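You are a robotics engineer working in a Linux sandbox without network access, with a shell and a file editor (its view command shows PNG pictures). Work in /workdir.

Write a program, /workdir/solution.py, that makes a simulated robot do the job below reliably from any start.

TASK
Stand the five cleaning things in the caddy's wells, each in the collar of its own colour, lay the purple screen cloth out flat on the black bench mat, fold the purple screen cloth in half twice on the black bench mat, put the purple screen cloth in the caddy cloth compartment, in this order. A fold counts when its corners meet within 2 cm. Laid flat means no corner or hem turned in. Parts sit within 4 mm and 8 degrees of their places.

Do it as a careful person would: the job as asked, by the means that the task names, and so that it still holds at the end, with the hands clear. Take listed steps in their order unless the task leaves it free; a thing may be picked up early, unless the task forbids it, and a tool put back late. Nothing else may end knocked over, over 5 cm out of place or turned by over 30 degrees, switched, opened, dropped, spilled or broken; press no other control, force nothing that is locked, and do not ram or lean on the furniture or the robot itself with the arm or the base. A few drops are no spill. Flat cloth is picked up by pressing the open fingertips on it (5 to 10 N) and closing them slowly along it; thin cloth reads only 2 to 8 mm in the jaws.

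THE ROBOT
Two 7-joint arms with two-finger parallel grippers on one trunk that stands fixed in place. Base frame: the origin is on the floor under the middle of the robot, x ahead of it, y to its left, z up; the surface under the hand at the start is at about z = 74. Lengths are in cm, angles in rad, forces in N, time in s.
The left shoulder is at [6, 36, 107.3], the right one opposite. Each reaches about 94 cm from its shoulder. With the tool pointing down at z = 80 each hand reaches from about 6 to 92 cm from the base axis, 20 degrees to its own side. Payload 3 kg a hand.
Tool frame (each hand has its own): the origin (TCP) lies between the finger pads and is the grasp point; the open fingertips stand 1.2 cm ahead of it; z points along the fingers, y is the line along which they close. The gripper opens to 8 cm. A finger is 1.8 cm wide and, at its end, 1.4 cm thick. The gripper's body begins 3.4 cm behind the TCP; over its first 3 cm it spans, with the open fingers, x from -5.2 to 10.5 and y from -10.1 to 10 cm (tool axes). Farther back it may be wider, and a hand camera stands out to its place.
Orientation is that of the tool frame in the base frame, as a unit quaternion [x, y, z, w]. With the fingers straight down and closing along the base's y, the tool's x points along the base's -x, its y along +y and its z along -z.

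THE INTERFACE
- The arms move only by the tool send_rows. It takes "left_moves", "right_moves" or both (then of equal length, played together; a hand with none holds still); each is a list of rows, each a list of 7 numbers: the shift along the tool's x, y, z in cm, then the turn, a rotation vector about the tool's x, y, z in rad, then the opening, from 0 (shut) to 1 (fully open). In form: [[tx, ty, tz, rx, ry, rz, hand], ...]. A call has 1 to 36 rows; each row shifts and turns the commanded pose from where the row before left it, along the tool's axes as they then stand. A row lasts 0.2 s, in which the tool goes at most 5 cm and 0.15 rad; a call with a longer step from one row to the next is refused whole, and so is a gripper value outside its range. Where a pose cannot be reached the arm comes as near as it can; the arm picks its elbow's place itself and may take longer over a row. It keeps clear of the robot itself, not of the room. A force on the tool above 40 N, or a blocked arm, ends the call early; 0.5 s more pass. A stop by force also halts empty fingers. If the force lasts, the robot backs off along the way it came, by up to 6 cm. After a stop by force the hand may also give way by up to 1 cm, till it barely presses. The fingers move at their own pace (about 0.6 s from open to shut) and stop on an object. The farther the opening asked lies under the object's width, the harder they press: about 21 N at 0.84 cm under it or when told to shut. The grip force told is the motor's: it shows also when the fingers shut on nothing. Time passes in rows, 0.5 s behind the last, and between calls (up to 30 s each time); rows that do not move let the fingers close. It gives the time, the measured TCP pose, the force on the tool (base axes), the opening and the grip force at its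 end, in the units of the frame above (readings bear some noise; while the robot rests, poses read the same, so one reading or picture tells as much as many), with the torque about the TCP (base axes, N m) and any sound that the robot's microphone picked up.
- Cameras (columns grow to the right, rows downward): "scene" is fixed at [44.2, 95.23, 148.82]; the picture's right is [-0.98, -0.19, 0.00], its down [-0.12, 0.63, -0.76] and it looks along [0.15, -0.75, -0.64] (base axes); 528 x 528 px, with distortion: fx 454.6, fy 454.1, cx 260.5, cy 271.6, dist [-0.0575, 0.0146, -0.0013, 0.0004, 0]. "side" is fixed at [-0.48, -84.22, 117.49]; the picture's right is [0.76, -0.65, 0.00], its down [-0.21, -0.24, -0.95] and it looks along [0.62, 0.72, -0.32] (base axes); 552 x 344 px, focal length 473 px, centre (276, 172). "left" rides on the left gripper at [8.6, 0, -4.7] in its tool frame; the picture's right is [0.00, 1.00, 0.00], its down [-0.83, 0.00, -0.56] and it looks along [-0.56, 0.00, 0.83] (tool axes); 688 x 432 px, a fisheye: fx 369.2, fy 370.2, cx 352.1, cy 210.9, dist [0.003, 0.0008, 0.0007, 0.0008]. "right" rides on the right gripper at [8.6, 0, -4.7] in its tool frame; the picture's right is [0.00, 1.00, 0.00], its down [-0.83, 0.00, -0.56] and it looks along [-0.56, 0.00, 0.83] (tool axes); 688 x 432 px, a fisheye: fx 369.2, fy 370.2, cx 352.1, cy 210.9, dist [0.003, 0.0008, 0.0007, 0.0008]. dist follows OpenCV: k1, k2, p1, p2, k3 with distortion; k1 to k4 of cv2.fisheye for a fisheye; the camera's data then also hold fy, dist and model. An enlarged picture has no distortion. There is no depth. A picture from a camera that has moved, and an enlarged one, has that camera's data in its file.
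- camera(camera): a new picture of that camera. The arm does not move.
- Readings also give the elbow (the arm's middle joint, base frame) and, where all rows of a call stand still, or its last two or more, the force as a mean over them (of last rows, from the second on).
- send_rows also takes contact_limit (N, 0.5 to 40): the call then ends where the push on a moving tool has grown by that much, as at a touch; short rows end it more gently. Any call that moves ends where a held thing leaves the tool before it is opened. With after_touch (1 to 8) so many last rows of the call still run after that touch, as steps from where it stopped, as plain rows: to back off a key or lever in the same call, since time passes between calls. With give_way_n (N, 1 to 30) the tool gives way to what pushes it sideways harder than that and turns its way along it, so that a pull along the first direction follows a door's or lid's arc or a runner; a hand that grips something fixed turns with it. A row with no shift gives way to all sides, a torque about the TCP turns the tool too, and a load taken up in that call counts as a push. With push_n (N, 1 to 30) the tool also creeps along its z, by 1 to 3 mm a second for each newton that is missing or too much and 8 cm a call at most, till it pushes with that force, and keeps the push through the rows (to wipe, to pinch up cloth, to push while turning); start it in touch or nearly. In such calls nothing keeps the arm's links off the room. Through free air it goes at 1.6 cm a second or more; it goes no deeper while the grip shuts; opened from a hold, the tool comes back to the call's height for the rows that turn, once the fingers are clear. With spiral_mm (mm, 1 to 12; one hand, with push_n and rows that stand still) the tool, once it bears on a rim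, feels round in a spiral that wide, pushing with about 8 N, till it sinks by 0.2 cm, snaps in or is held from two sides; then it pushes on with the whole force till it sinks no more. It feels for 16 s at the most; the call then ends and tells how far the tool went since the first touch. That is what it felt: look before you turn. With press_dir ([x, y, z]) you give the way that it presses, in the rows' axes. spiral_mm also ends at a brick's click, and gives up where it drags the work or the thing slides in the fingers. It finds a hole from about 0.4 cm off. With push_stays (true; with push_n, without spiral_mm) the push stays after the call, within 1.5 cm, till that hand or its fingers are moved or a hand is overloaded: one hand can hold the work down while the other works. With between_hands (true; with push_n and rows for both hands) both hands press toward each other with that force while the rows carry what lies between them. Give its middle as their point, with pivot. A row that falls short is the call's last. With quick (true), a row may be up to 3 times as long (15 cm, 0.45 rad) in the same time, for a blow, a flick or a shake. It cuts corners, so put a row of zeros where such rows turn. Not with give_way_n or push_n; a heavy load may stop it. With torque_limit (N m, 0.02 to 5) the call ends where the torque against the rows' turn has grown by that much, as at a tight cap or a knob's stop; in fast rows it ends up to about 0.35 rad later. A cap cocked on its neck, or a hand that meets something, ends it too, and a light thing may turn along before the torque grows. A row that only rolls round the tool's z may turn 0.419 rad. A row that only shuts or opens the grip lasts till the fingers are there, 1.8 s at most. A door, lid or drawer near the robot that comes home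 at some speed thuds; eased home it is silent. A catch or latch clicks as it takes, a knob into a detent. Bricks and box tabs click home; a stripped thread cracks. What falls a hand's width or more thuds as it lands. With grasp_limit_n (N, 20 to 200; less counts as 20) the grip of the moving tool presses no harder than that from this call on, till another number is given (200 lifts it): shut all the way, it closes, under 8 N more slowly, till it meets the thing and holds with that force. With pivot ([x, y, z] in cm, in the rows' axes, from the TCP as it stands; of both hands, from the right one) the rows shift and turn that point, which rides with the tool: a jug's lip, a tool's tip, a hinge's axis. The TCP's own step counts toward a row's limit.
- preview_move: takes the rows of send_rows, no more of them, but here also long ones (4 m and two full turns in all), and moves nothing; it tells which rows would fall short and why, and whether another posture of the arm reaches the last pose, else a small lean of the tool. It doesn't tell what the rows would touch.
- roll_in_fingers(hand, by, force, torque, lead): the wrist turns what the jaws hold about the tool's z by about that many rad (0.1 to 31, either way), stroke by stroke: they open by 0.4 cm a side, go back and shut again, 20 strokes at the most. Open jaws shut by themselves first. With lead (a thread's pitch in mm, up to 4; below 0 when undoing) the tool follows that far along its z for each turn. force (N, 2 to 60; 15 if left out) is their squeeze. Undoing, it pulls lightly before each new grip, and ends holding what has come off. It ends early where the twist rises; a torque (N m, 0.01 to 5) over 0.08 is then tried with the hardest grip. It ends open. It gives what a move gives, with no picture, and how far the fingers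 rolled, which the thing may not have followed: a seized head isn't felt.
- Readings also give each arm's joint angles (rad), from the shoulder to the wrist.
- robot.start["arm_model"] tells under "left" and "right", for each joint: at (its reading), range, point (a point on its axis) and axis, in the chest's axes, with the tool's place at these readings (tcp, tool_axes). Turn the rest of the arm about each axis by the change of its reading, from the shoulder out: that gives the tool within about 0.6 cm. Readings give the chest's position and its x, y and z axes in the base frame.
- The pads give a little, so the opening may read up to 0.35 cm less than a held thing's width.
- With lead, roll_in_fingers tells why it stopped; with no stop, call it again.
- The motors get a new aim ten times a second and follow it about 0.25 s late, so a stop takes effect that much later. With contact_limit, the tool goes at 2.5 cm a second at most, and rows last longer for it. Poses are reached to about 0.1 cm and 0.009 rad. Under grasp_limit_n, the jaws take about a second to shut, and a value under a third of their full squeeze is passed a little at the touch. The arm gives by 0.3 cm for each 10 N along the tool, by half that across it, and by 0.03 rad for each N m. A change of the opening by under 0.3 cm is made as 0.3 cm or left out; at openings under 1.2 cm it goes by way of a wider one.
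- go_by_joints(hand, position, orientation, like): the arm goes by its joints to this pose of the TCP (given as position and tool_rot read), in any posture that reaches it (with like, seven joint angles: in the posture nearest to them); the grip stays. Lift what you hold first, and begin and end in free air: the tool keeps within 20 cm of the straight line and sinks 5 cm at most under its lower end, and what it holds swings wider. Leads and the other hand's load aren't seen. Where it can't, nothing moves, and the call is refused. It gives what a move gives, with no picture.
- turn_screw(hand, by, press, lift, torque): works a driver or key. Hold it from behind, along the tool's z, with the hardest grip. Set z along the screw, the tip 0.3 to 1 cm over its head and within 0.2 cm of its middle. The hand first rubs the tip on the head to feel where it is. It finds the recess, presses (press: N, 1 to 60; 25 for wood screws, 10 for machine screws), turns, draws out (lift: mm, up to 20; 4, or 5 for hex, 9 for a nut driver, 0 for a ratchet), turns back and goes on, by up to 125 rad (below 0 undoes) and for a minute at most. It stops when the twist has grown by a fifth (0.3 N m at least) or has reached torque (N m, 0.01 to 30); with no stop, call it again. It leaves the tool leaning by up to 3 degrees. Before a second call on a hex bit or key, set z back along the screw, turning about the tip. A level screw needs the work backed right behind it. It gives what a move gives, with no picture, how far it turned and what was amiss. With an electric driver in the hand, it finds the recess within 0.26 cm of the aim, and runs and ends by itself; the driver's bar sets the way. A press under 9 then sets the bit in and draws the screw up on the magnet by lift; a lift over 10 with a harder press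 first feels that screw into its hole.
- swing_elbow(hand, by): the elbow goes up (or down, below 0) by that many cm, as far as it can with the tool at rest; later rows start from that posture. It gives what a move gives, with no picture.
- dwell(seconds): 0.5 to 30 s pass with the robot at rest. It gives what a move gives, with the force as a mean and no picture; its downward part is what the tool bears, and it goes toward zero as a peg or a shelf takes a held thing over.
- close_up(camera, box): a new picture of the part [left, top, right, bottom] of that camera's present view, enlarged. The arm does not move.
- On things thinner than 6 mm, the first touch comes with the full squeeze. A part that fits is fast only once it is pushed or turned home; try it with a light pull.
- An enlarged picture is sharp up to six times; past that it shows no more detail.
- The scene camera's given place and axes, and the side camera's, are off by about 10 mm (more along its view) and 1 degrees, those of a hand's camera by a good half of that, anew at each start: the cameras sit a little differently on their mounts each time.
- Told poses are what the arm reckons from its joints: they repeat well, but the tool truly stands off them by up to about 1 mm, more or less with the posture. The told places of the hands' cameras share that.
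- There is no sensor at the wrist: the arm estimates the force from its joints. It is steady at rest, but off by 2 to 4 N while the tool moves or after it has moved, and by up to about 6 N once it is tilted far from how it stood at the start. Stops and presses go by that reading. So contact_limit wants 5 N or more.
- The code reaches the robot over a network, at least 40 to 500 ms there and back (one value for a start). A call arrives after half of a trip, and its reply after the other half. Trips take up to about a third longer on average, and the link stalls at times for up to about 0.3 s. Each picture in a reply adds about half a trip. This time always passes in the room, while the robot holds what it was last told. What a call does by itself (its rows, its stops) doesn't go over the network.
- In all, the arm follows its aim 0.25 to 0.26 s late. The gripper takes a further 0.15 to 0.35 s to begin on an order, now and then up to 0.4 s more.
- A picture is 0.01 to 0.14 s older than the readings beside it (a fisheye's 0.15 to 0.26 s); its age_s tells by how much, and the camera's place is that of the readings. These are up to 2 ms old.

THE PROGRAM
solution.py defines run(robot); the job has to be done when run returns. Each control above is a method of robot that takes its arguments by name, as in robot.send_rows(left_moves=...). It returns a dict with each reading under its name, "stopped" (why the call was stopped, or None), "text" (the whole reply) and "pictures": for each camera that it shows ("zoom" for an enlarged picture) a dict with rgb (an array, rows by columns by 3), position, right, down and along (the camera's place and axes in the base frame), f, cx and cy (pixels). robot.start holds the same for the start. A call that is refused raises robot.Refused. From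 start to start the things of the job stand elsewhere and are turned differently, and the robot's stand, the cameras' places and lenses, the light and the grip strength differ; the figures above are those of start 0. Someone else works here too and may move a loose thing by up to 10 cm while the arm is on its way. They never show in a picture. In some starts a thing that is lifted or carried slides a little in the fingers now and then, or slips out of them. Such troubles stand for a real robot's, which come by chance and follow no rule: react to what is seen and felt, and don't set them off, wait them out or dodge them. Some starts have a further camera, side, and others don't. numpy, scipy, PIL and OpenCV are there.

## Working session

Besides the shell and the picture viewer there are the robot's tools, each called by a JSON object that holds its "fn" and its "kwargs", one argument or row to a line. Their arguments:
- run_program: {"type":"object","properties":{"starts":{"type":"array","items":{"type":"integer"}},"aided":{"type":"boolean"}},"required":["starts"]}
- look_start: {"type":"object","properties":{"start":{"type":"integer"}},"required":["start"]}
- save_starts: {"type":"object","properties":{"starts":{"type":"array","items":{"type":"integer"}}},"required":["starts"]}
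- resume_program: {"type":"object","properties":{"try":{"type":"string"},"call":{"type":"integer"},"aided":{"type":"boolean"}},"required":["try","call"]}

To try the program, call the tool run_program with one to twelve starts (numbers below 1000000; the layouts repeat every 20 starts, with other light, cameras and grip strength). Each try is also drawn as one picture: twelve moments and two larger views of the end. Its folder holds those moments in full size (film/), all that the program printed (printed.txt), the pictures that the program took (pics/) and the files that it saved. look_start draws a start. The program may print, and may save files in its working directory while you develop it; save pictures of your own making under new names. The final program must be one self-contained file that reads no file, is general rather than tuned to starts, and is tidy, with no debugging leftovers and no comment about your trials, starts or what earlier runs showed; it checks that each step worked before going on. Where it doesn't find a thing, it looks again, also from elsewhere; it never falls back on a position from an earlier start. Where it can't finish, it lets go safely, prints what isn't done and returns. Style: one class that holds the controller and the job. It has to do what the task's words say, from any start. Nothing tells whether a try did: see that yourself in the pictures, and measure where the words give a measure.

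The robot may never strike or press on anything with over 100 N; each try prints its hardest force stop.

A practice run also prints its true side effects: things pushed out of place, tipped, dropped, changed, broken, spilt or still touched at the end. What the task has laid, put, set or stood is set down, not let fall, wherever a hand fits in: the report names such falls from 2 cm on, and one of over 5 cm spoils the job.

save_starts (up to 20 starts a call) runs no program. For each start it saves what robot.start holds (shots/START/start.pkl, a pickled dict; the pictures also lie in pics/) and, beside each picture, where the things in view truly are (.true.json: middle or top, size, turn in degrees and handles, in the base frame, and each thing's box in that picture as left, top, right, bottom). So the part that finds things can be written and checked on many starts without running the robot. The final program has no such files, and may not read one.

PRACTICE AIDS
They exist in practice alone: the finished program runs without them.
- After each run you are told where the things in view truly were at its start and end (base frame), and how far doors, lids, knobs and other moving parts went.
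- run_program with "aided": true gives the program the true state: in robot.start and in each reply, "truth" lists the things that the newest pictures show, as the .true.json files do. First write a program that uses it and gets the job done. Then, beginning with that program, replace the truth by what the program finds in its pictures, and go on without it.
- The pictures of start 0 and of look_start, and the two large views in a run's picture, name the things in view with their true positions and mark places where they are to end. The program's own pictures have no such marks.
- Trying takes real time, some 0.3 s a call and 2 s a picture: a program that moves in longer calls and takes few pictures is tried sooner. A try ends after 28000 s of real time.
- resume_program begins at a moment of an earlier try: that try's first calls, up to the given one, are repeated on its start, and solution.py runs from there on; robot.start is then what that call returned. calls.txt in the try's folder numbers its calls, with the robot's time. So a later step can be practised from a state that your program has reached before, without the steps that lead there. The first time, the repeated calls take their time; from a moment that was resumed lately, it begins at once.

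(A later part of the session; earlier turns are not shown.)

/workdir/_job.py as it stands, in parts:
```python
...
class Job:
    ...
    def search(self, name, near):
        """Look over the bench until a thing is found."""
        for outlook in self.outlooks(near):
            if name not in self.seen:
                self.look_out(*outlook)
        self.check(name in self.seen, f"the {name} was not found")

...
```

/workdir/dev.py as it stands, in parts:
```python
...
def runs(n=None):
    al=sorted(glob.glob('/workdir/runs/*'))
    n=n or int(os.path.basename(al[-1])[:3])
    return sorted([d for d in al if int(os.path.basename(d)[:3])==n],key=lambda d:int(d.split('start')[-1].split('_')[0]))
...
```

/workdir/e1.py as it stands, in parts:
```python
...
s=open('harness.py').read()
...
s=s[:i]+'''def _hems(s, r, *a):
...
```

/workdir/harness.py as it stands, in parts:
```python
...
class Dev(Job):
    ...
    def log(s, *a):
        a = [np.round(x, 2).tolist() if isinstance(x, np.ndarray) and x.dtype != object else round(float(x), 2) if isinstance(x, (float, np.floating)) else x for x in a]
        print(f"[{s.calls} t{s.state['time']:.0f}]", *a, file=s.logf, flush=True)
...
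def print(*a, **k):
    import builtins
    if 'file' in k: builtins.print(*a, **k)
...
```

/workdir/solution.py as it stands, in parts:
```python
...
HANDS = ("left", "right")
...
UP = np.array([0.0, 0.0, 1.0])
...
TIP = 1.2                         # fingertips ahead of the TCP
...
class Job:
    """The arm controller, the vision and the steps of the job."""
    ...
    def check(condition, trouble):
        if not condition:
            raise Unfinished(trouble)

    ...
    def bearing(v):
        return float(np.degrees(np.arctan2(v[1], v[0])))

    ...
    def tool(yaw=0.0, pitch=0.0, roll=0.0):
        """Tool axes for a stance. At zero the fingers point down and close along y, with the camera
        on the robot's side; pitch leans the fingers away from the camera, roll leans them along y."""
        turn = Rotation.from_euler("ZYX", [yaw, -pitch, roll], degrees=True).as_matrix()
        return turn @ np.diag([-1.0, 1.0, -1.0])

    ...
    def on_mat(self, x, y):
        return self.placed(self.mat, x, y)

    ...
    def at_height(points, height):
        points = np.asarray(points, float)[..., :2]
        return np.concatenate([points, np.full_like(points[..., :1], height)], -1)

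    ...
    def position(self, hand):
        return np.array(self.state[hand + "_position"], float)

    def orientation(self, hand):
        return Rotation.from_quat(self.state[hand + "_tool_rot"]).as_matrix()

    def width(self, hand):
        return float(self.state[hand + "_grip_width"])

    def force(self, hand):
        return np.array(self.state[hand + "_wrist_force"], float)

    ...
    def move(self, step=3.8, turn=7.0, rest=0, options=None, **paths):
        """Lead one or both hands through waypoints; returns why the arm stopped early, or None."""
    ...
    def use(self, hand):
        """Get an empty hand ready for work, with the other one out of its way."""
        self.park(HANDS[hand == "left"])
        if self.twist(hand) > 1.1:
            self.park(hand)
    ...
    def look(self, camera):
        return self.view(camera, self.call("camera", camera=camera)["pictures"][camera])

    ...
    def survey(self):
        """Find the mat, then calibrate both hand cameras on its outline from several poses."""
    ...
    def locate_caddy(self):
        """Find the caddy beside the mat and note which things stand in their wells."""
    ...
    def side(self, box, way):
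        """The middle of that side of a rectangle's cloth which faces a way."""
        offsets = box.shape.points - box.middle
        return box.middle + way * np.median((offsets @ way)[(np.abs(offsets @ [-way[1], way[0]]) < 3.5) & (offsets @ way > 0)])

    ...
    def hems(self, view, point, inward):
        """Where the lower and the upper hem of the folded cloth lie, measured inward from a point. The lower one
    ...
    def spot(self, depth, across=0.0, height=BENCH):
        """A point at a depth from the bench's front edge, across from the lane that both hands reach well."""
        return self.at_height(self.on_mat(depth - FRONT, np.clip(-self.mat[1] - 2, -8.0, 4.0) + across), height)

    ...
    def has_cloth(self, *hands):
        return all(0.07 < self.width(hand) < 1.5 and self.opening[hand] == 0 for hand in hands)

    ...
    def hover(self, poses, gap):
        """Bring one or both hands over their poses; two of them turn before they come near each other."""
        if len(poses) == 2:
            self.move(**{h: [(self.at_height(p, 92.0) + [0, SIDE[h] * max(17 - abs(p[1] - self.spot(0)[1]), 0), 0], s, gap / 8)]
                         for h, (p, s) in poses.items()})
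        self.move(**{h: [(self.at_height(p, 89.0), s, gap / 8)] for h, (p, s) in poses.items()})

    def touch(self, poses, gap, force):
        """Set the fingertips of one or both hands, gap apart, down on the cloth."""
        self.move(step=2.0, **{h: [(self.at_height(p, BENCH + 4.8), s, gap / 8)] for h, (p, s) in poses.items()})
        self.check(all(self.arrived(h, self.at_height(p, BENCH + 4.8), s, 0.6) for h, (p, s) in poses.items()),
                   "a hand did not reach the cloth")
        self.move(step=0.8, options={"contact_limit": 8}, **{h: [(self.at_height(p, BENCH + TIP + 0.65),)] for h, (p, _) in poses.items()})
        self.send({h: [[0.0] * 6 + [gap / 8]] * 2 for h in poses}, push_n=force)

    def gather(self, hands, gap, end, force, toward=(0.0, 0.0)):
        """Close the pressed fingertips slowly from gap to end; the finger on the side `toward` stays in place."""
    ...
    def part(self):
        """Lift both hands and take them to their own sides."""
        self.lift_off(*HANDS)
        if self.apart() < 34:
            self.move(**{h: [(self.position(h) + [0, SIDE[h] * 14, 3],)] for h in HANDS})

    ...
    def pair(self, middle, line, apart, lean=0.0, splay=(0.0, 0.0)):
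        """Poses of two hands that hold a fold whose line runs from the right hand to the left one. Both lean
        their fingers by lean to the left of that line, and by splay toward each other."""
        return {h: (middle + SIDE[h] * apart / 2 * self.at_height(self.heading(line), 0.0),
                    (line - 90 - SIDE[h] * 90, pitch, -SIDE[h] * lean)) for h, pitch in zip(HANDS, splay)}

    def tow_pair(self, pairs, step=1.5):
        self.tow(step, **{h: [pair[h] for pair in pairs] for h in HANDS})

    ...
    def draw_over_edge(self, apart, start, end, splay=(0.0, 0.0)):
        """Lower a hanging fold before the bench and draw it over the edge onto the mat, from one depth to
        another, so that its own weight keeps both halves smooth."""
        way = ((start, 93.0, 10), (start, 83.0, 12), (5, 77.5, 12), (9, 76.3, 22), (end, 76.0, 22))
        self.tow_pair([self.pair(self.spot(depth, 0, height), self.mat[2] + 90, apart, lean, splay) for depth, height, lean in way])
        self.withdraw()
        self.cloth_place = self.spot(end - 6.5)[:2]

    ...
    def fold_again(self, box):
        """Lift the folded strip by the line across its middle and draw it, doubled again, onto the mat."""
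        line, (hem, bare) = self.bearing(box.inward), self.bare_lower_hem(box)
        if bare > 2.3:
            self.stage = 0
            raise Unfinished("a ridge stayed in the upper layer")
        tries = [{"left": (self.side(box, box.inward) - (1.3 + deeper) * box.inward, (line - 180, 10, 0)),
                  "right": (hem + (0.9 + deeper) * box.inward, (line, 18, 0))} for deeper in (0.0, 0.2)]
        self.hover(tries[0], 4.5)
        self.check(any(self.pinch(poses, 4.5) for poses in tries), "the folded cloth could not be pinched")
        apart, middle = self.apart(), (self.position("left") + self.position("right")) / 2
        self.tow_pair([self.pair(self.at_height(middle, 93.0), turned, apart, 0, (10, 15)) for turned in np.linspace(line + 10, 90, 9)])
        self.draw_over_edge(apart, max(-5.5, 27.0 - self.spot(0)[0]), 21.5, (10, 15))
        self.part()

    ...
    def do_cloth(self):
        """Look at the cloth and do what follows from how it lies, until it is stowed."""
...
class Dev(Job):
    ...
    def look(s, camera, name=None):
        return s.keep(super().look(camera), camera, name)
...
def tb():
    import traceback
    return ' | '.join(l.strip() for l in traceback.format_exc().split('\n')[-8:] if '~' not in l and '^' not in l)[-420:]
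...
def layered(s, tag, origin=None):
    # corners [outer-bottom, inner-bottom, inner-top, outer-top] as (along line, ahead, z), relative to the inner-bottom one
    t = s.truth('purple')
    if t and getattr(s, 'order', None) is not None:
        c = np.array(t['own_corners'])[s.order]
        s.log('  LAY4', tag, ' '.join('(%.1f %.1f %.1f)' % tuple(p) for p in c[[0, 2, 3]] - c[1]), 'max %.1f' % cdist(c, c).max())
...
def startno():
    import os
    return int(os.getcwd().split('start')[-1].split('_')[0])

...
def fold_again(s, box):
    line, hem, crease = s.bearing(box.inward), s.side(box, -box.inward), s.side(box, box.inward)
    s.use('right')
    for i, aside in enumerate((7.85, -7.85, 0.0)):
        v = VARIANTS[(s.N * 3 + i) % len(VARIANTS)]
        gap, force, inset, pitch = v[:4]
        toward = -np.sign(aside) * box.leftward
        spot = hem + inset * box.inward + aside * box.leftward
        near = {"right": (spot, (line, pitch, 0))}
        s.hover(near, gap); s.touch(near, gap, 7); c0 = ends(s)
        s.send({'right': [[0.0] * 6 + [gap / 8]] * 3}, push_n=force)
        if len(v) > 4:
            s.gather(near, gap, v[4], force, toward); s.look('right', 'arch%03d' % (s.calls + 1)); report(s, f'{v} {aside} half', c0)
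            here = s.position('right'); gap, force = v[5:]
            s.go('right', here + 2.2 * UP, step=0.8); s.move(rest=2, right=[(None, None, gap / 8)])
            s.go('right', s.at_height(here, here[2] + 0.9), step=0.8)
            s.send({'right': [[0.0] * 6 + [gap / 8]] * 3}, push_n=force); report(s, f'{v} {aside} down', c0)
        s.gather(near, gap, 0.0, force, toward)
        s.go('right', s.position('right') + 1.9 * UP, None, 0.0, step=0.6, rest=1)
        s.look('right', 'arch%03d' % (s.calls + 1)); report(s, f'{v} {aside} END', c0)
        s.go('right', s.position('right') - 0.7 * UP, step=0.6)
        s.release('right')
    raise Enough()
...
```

View /workdir/runs/061_start309/film.png

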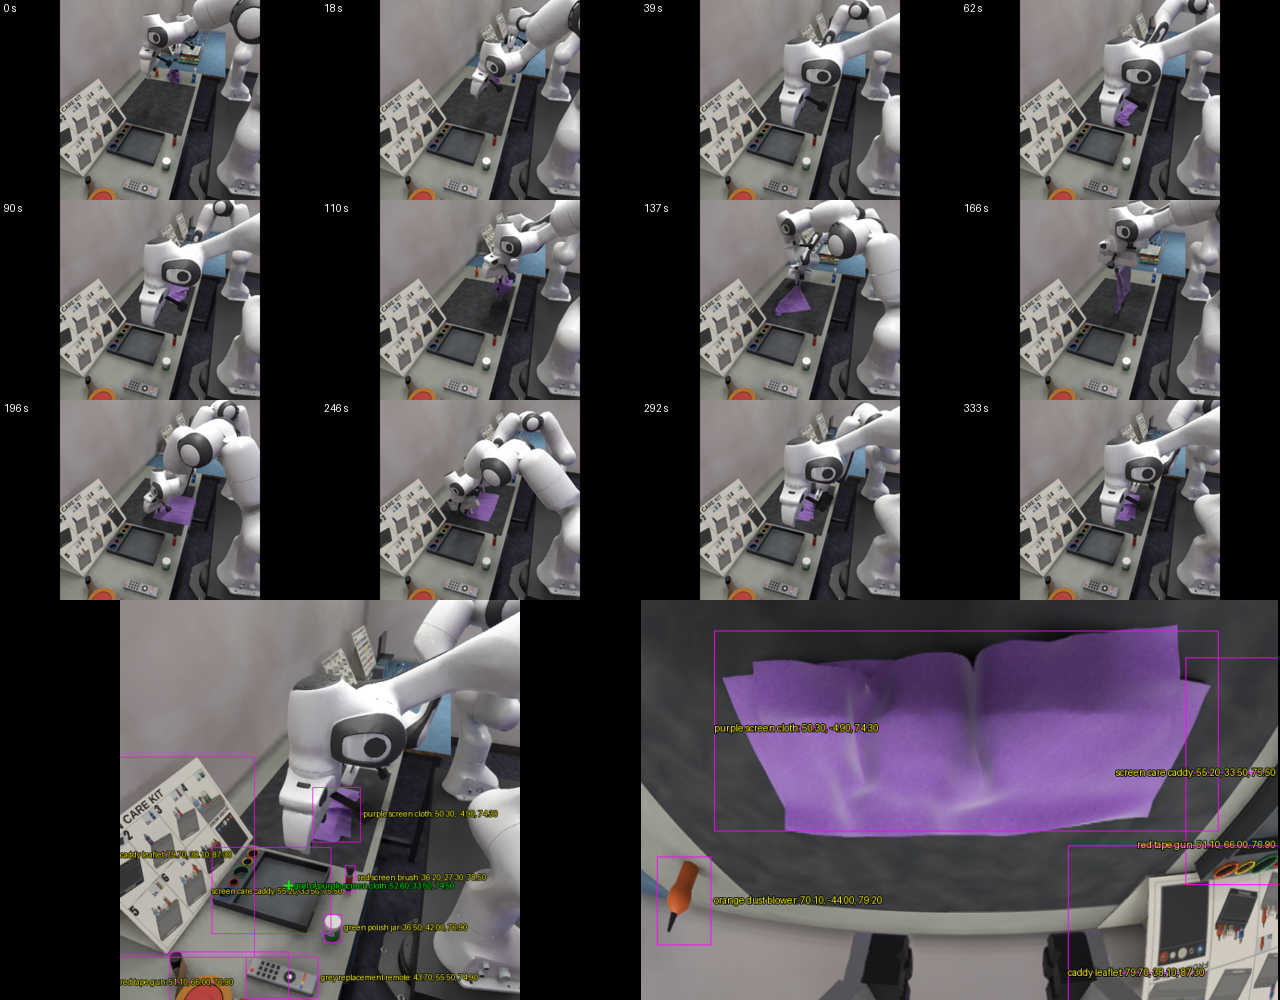

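```bash
cd /workdir && cat > rb.py <<'E'
import sys,re,dev
for n in map(int,sys.argv[1].split(',')):
  for d in dev.runs(n):
    cur=None
    for l in open(d+'/log.txt'):
        m=re.match(r'\[(\d+) t\d+\]\s+LAY4 (.*?) \((.*?)\) \((.*?)\) \((.*?)\) max (.*)',l)
        if 'BARE' in l and cur is not None: cur.append('b'+l.split()[-1])
        if 'STOW done' in l and cur is not None: cur.append('STOW')
        t=re.search(r'BOX.* top ([\d.]+)',l)
        if t: top=t[1]
        if m:
            a,b,c=[[float(x) for x in m[k].split()] for k in (3,4,5)]
            if m[2]=='strip':
                if cur: print(*cur)
                cur=[f'{n}/{d.split("start")[-1]:>3} {m[1]:>3}']; nb=0
            if cur is None: continue
            if b[1]>20: cur.append(f'{m[2][0]} R({a[0]:.1f},{a[1]:.1f}) L({c[0]-b[0]:.1f},{c[1]-b[1]:.1f})')
            elif m[2]=='box' and (nb==0 or cur[-1]=='STOW'): nb+=1; cur.append(f'| ob({a[0]},{a[1]}) it({b[0]},{b[1]}) ot({c[0]},{c[1]}) top {top} ={m[6]}')
    if cur: print(*cur)
E
python3 rb.py 55,57,58
```

```text
55/ 40 551 s R(0.2,-0.2) L(0.0,-0.3) r R(-0.3,1.5) L(-0.5,-1.2) | ob(1.6,-0.1) it(0.1,-0.3) ot(1.9,-1.0) top 75.8 =2.1 STOW
55/ 41 250 s R(0.3,0.1) L(0.0,-0.1) r R(0.2,0.6) L(-0.1,-0.5) | ob(0.9,0.3) it(-0.2,-0.4) ot(0.1,-0.2) top 76.5 =1.3 STOW | ob(-0.6,0.3) it(0.4,0.0) ot(0.5,0.3) top 77.4 =1.1
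55/ 42 330 s R(0.3,-0.5) L(0.0,0.9) r R(0.1,0.1) L(0.0,1.4) | ob(0.6,0.1) it(0.3,1.3) ot(0.2,0.2) top 76.0 =1.3 STOW | ob(-0.3,0.4) it(-0.6,0.6) ot(-0.2,0.2) top 76.7 =0.9
55/ 43 254 s R(0.3,0.4) L(0.0,0.1) r R(0.0,1.6) L(-0.3,-0.7) | ob(1.2,0.6) it(0.0,-0.1) ot(0.3,-0.3) top 76.7 =1.4 STOW | ob(-0.5,0.6) it(0.3,0.2) ot(0.4,0.4) top 76.8 =0.9
55/ 45 285 s R(0.3,0.2) L(-0.1,0.3) r R(0.2,0.8) L(-0.3,-0.2) | ob(1.2,0.7) it(0.0,0.2) ot(0.4,0.1) top 75.9 =1.4 STOW | ob(-0.7,0.6) it(-0.1,0.2) ot(0.5,0.6) top 77.1 =1.3
55/ 46 353 s R(0.2,0.2) L(-0.1,0.1) r R(0.1,1.3) L(-0.4,-0.9) | ob(0.5,0.8) it(-0.1,-0.1) ot(0.2,0.0) top 76.0 =1.1 STOW | ob(-0.9,0.3) it(0.3,0.2) ot(0.5,0.6) top 76.5 =1.5
55/ 47 254 s R(0.4,0.3) L(-0.1,0.1) r R(0.4,0.6) L(-0.2,-0.2) r R(0.2,1.3) L(-0.3,-0.9) | ob(0.9,0.7) it(0.0,-0.4) ot(0.0,0.0) top 76.0 =1.4 STOW | ob(-0.6,0.5) it(0.5,0.3) ot(0.5,0.5) top 76.6 =1.1
55/ 48 307 s R(-0.2,-0.4) L(-0.1,0.1) r R(-0.1,0.0) L(-0.2,-0.2) r R(-0.1,0.1) L(-0.2,-0.2) | ob(0.9,-0.3) it(-0.3,-0.2) ot(0.0,-0.4) top 77.3 =1.2 STOW | ob(0.1,0.6) it(0.4,-0.1) ot(0.6,0.2) top 77.4 =0.8
55/ 49 572 s R(0.1,0.6) L(-0.2,0.3) r R(0.1,1.0) L(-0.4,0.0)
55/ 50 288 s R(0.1,-0.1) L(0.1,-0.2) r R(0.1,0.7) L(-0.1,-0.6) | ob(1.0,0.2) it(0.2,-0.2) ot(0.8,0.0) top 76.1 =1.0 STOW | ob(-0.4,0.4) it(0.2,0.3) ot(0.1,0.6) top 76.4 =0.7
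55/ 51 304 s R(0.2,0.2) L(0.1,-0.1) r R(0.2,0.6) L(0.0,-0.5) | ob(0.9,0.6) it(0.0,-0.1) ot(0.5,0.2) top 75.9 =1.2 STOW | ob(-0.8,0.2) it(0.1,0.2) ot(-0.1,0.6) top 76.5 =0.9
57/120 384 s R(0.1,-0.2) L(0.0,0.2) r R(0.1,0.0) L(0.0,-0.1)
57/120 496 s R(0.3,0.5) L(0.1,-0.1) r R(-0.2,2.1) L(-0.2,-0.8) | ob(1.7,-0.1) it(0.1,0.1) ot(0.7,0.2) top 76.5 =1.7 STOW | ob(0.2,1.6) it(-0.1,0.1) ot(0.6,1.6) top 76.4 =1.8
57/124 297 s R(0.1,0.1) L(0.0,0.0) r R(0.0,0.4) L(0.2,0.3) | ob(0.2,0.0) it(-0.2,-1.0) ot(-0.5,-1.2) top 75.8 =1.4
57/124 403 s R(0.0,-0.5) L(0.2,-0.7) r R(-0.1,-0.2) L(0.2,-0.9) r R(-0.1,-0.2) L(0.2,-0.9) r R(-0.1,0.1) L(0.2,-1.2) | ob(0.3,-0.1) it(-0.3,-0.4) ot(-0.5,1.5) top 75.9 =1.9 STOW | ob(0.1,0.2) it(0.5,-0.2) ot(-1.1,-0.2) top 76.6 =1.6
57/127 338 s R(0.2,0.2) L(0.0,0.2) r R(-0.1,1.3) L(-0.4,-0.6) | ob(1.3,-0.2) it(0.0,-0.2) ot(0.2,-0.4) top 76.4 =1.4 STOW | ob(-0.2,0.4) it(0.2,0.1) ot(0.6,0.4) top 75.9 =1.0
57/129 364 s R(0.2,-0.9) L(0.1,-0.8) r R(0.2,-0.5) L(0.2,-1.3) | ob(1.0,-0.8) it(-0.2,-0.6) ot(0.8,-0.3) top 75.7 =1.3 STOW | ob(0.7,1.1) it(0.5,-0.2) ot(0.7,1.6) top 76.9 =1.8
57/134 366 s R(0.2,0.2) L(0.0,0.2) r R(0.2,1.3) L(-0.1,-0.6) | ob(0.8,0.8) it(-0.3,0.5) ot(-0.1,0.5) top 75.9 =1.1 STOW | ob(-0.5,0.9) it(-0.4,-0.1) ot(0.0,0.8) top 76.7 =1.0
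57/144 295 s R(0.2,0.3) L(-0.1,0.1) r R(0.2,0.4) L(-0.1,0.0) r R(0.2,0.4) L(-0.1,0.0) r R(0.1,0.8) L(-0.2,-0.3) | ob(0.2,1.0) it(-0.3,0.6) ot(-0.4,0.8) top 76.3 =1.0 STOW | ob(-0.8,0.3) it(-0.4,0.0) ot(-0.3,0.0) top 76.7 =0.9
57/147 328 s R(0.4,0.2) L(0.1,-0.1) r R(0.4,0.7) L(-0.1,-0.5) | ob(1.0,0.7) it(0.0,-0.2) ot(0.5,0.1) top 76.2 =1.4 STOW | ob(-0.8,0.3) it(0.2,0.1) ot(0.2,0.3) top 77.5 =1.2
57/149 270 s R(0.3,0.6) L(0.0,-0.1) r R(0.1,0.8) L(-0.1,-0.3)
57/149 494 s R(-0.1,-0.1) L(-0.2,0.4) r R(-0.4,1.3) L(-0.3,-0.5) | ob(1.2,-0.2) it(-0.3,0.5) ot(-0.6,3.2) top 77.5 =3.9 STOW | ob(0.3,0.8) it(-0.3,-0.2) ot(-1.3,-0.2) top 77.4 =2.0
57/154 269 s R(0.2,0.2) L(-0.1,0.2) r R(0.2,0.7) L(-0.2,-0.4) | ob(0.9,0.6) it(-0.1,-0.1) ot(0.1,0.0) top 75.8 =1.2 STOW | ob(-0.3,1.0) it(0.2,0.0) ot(1.1,1.5) top 76.5 =1.9
57/154 407 s R(-0.3,-0.6) L(0.2,-0.7) r R(-0.7,0.1) L(0.2,-1.2) | ob(0.6,-0.4) it(0.0,-1.3) ot(0.4,-0.2) top 76.2 =1.3 STOW | ob(0.3,0.5) it(1.1,-0.2) ot(0.6,1.2) top 76.5 =1.5
57/158 377 s R(-0.2,-0.5) L(0.1,-0.4) r R(-0.3,-0.2) L(0.1,-0.7) r R(-0.4,0.1) L(0.0,-0.9) | ob(-1.0,4.2) it(0.0,-0.4) ot(1.4,0.3) top 76.7 =4.7 STOW | ob(-3.7,-1.4) it(0.3,0.0) ot(0.0,2.4) top 76.9 =5.3
58/160 320 s R(0.0,-0.2) L(0.0,-0.2) b1.04 r R(-0.4,0.7) L(-0.4,-1.8) | ob(0.9,-0.3) it(0.0,0.0) ot(2.1,-0.5) top 76.6 =2.3 STOW | ob(0.4,0.5) it(-0.5,0.0) ot(1.5,3.8) top 77.2 =4.3
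58/164 282 s R(0.2,-0.3) L(0.1,-1.1) b1.64 r R(0.1,0.0) L(0.1,-1.4) | ob(0.8,0.2) it(0.1,-1.0) ot(0.9,-0.2) top 75.8 =1.4 STOW | ob(-0.2,0.4) it(0.9,0.0) ot(0.1,0.5) top 76.4 =1.2
58/167 259 s R(0.2,0.1) L(0.0,0.0) b1.36 r R(0.0,1.4) L(-0.3,-0.7) | ob(-0.2,1.0) it(0.0,-0.6) ot(0.5,-0.5) top 76.6 =1.7 STOW
58/167 471 s R(0.0,0.2) L(-0.1,0.2) b1.72 r R(-0.3,1.4) L(-0.2,-0.7) | ob(1.2,0.1) it(0.0,0.1) ot(0.4,-0.2) top 76.0 =1.2 STOW | ob(-0.5,0.2) it(-0.1,0.1) ot(0.2,0.3) top 76.0 =0.9
58/169 370 s R(0.2,-0.6) L(0.3,-0.9) b1.28 r R(-0.1,-0.1) L(0.2,-1.9)
58/172 252 s R(0.4,0.2) L(0.0,0.1) b1.72 r R(0.1,1.4) L(0.4,1.1) | ob(1.3,0.8) it(1.8,-1.3) ot(0.1,-0.4) top 76.7 =2.2
58/172 386 s R(0.1,-0.1) L(0.1,-0.3) b1.16 r R(-0.1,0.6) L(-0.4,-1.0) | ob(0.9,0.0) it(-0.2,-0.3) ot(0.5,-0.2) top 76.6 =1.2 STOW | ob(-0.1,0.7) it(0.3,0.0) ot(1.0,1.4) top 77.1 =1.8
58/173 249 s R(0.1,0.1) L(-0.2,0.2) b1.4 r R(0.1,1.0) L(-0.2,-0.4) | ob(0.7,0.5) it(0.2,-0.2) ot(0.3,-0.3) top 76.4 =0.9 STOW | ob(-0.4,0.6) it(0.0,0.4) ot(1.6,6.1) top 77.6 =6.9
58/173 471 s R(0.0,-0.6) L(-0.2,0.9) b1.28 r R(-0.2,0.1) L(0.0,1.6) | ob(0.7,-0.4) it(1.6,-0.8) ot(0.2,-0.7) top 75.3 =1.8 STOW | ob(-0.1,0.2) it(0.7,1.5) ot(0.6,0.1) top 76.0 =1.7
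58/174 300 s R(0.1,-0.2) L(0.1,-0.1) b0.64 r R(0.0,0.1) L(0.0,-0.4)
58/174 612 s R(0.1,-0.4) L(0.1,-0.3) b1.12 r R(-0.3,0.5) L(0.0,-1.0) | ob(-0.2,0.3) it(0.2,-0.3) ot(0.9,0.2) top 76.3 =1.3
58/175 262 s R(0.4,0.3) L(-0.1,0.1) b1.6 r R(0.2,0.9) L(-0.3,-0.3) | ob(0.8,1.9) it(0.1,0.8) ot(0.3,1.0) top 76.9 =2.1 STOW | ob(-2.4,-0.1) it(-0.6,0.2) ot(-0.1,0.8) top 77.2 =2.5
58/176 245 s R(-0.9,1.1) L(0.0,0.8) b0.0 r R(-1.0,1.2) L(-0.1,0.7)
58/176 400 s R(0.0,0.1) L(0.3,-0.2) b0.56 r R(-0.1,0.3) L(0.2,-0.5)
58/177 255 s R(0.4,0.2) L(0.0,0.2) b1.36 r R(0.2,1.4) L(-0.1,-0.6) | ob(0.6,0.8) it(0.0,0.1) ot(0.1,0.2) top 75.7 =1.0 STOW | ob(-0.8,0.4) it(0.1,0.2) ot(0.0,0.2) top 76.4 =1.0
58/178 290 s R(-0.3,-0.1) L(0.3,0.0) b0.84 r R(-0.5,0.3) L(0.2,-0.6) | ob(0.9,-0.7) it(-0.1,-0.3) ot(0.2,0.5) top 76.6 =1.4 STOW | ob(0.5,1.1) it(0.2,-0.1) ot(0.0,1.2) top 76.9 =1.4
58/179 254 s R(0.4,0.8) L(-1.9,-0.9) b2.56 r R(0.2,1.3) L(-1.8,-0.5)
58/179 321 s R(0.5,0.5) L(0.0,0.1) b1.68 r R(0.3,1.9) L(-0.3,-0.6) | ob(-0.9,3.9) it(0.2,0.2) ot(1.1,0.4) top 76.6 =4.0
58/179 519 s R(-0.1,-0.1) L(0.7,-0.4) b2.12 r R(-0.3,0.6) L(0.3,-0.9) | ob(-0.3,0.9) it(-0.1,-0.3) ot(0.5,0.4) top 77.0 =1.7 STOW | ob(-0.5,0.3) it(0.4,0.0) ot(0.7,1.9) top 77.4 =2.4
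```

```bash
cd /workdir && cat > exp9.py <<'E'
EDGE = np.array([0.9, 0.0, TIP])
def fold_again(s, box):
    line, hem, crease = s.bearing(box.inward), s.side(box, -box.inward), s.side(box, box.inward)
    inward = s.at_height(box.inward, 0.0)
    first, pitch, a, out = s.VAR
    far = {"left": (crease - 1.3 * box.inward, (line - 180, 16 if first else 10, 0))}
    near = {"right": (hem + (a - 0.9 - TIP * np.sin(np.radians(pitch))) * box.inward, (line, pitch, 0))}
    if first:
        s.hover({**far, **near}, 4.5); s.touch({**far, **near}, 4.5, 5)
    else:
        s.use('right'); s.hover(near, 4.5); s.touch(near, 4.5, 5)
    edge = lambda: s.position('right') + s.orientation('right') @ EDGE
    def measure(tag):
        view = s.look('right', 'arch%03d' % (s.calls + 1))
        lower, upper = Job.hems(s, view, hem, box.inward)
        e = (edge()[:2] - hem) @ box.inward
        s.log('  ROCK', tag, 'lower', float(lower), 'upper', float(upper), 'edge', e, 'z', edge()[2], 'f', s.force('right')); layered(s, tag)
        return lower, e
    lower, e = measure('down')
    for k in range(3):
        if e > lower + out - 0.12: break
        s.move(step=0.3, rest=1, options={'push_n': 5}, right=[(s.position('right') + (lower + out - e) * inward,)])
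        lower, e = measure('dragged')
    e0 = edge()
    s.move(turn=3.0, rest=2, options={'push_n': 5}, right=[(e0 - s.tool(line, p) @ EDGE, (line, p, 0)) for p in (6, 12, 18)])
    measure('rocked')
    if not first:
        s.hover(far, 4.5); s.touch(far, 4.5, 5)
    s.gather(HANDS, 4.5, 0.0, 7)
    s.move(step=0.6, rest=1, **{h: [(s.position(h) + 1.4 * UP, None, 0.0)] for h in HANDS})
    s.look('right', 'arch%03d' % (s.calls + 1)); layered(s, 'shut'); s.log('   widths', s.width('left'), s.width('right'))
    s.check(s.has_cloth(*HANDS), 'the folded cloth could not be pinched')
    apart, middle = s.apart(), (s.position("left") + s.position("right")) / 2
    splay = (10, 15)
    s.tow_pair([s.pair(s.at_height(middle, 93.0), turned, apart, 0, splay) for turned in np.linspace(line + 10, 90, 9)])
    s.draw_over_edge(apart, max(-5.5, 27.0 - s.spot(0)[0]), 21.5, splay)
    s.part()
Job.fold_again = fold_again
class Enough(Exception): pass
def spread(s, shape, attempt):
    if getattr(s, 'order', None) is not None: raise Enough()
    Job.spread(s, shape, attempt)
Dev.spread = spread
def run(robot):
    j = Dev(robot); n = j.N = startno(); j.cap = 470
    j.VAR = (n // 20 % 2, (-3, -7)[n // 40 % 2], 0.9, 0.5); j.log('VAR', j.VAR)
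    shown = j.shown
    j.shown = lambda box, slack: shown(box, 0.8 if j.stage == 2 else slack)
    try:
        j.survey(); j.locate_caddy(); j.cloth_place = j.on_mat(-3, -41)
        j.do_cloth(); j.log('DONE')
    except Exception as e:
        j.log(tb())
    j.log('END')
E
python3 dev.py exp9.py && python3 -c "import ast;ast.parse(open('solution.py').read())"
```

```text
(no output)
```

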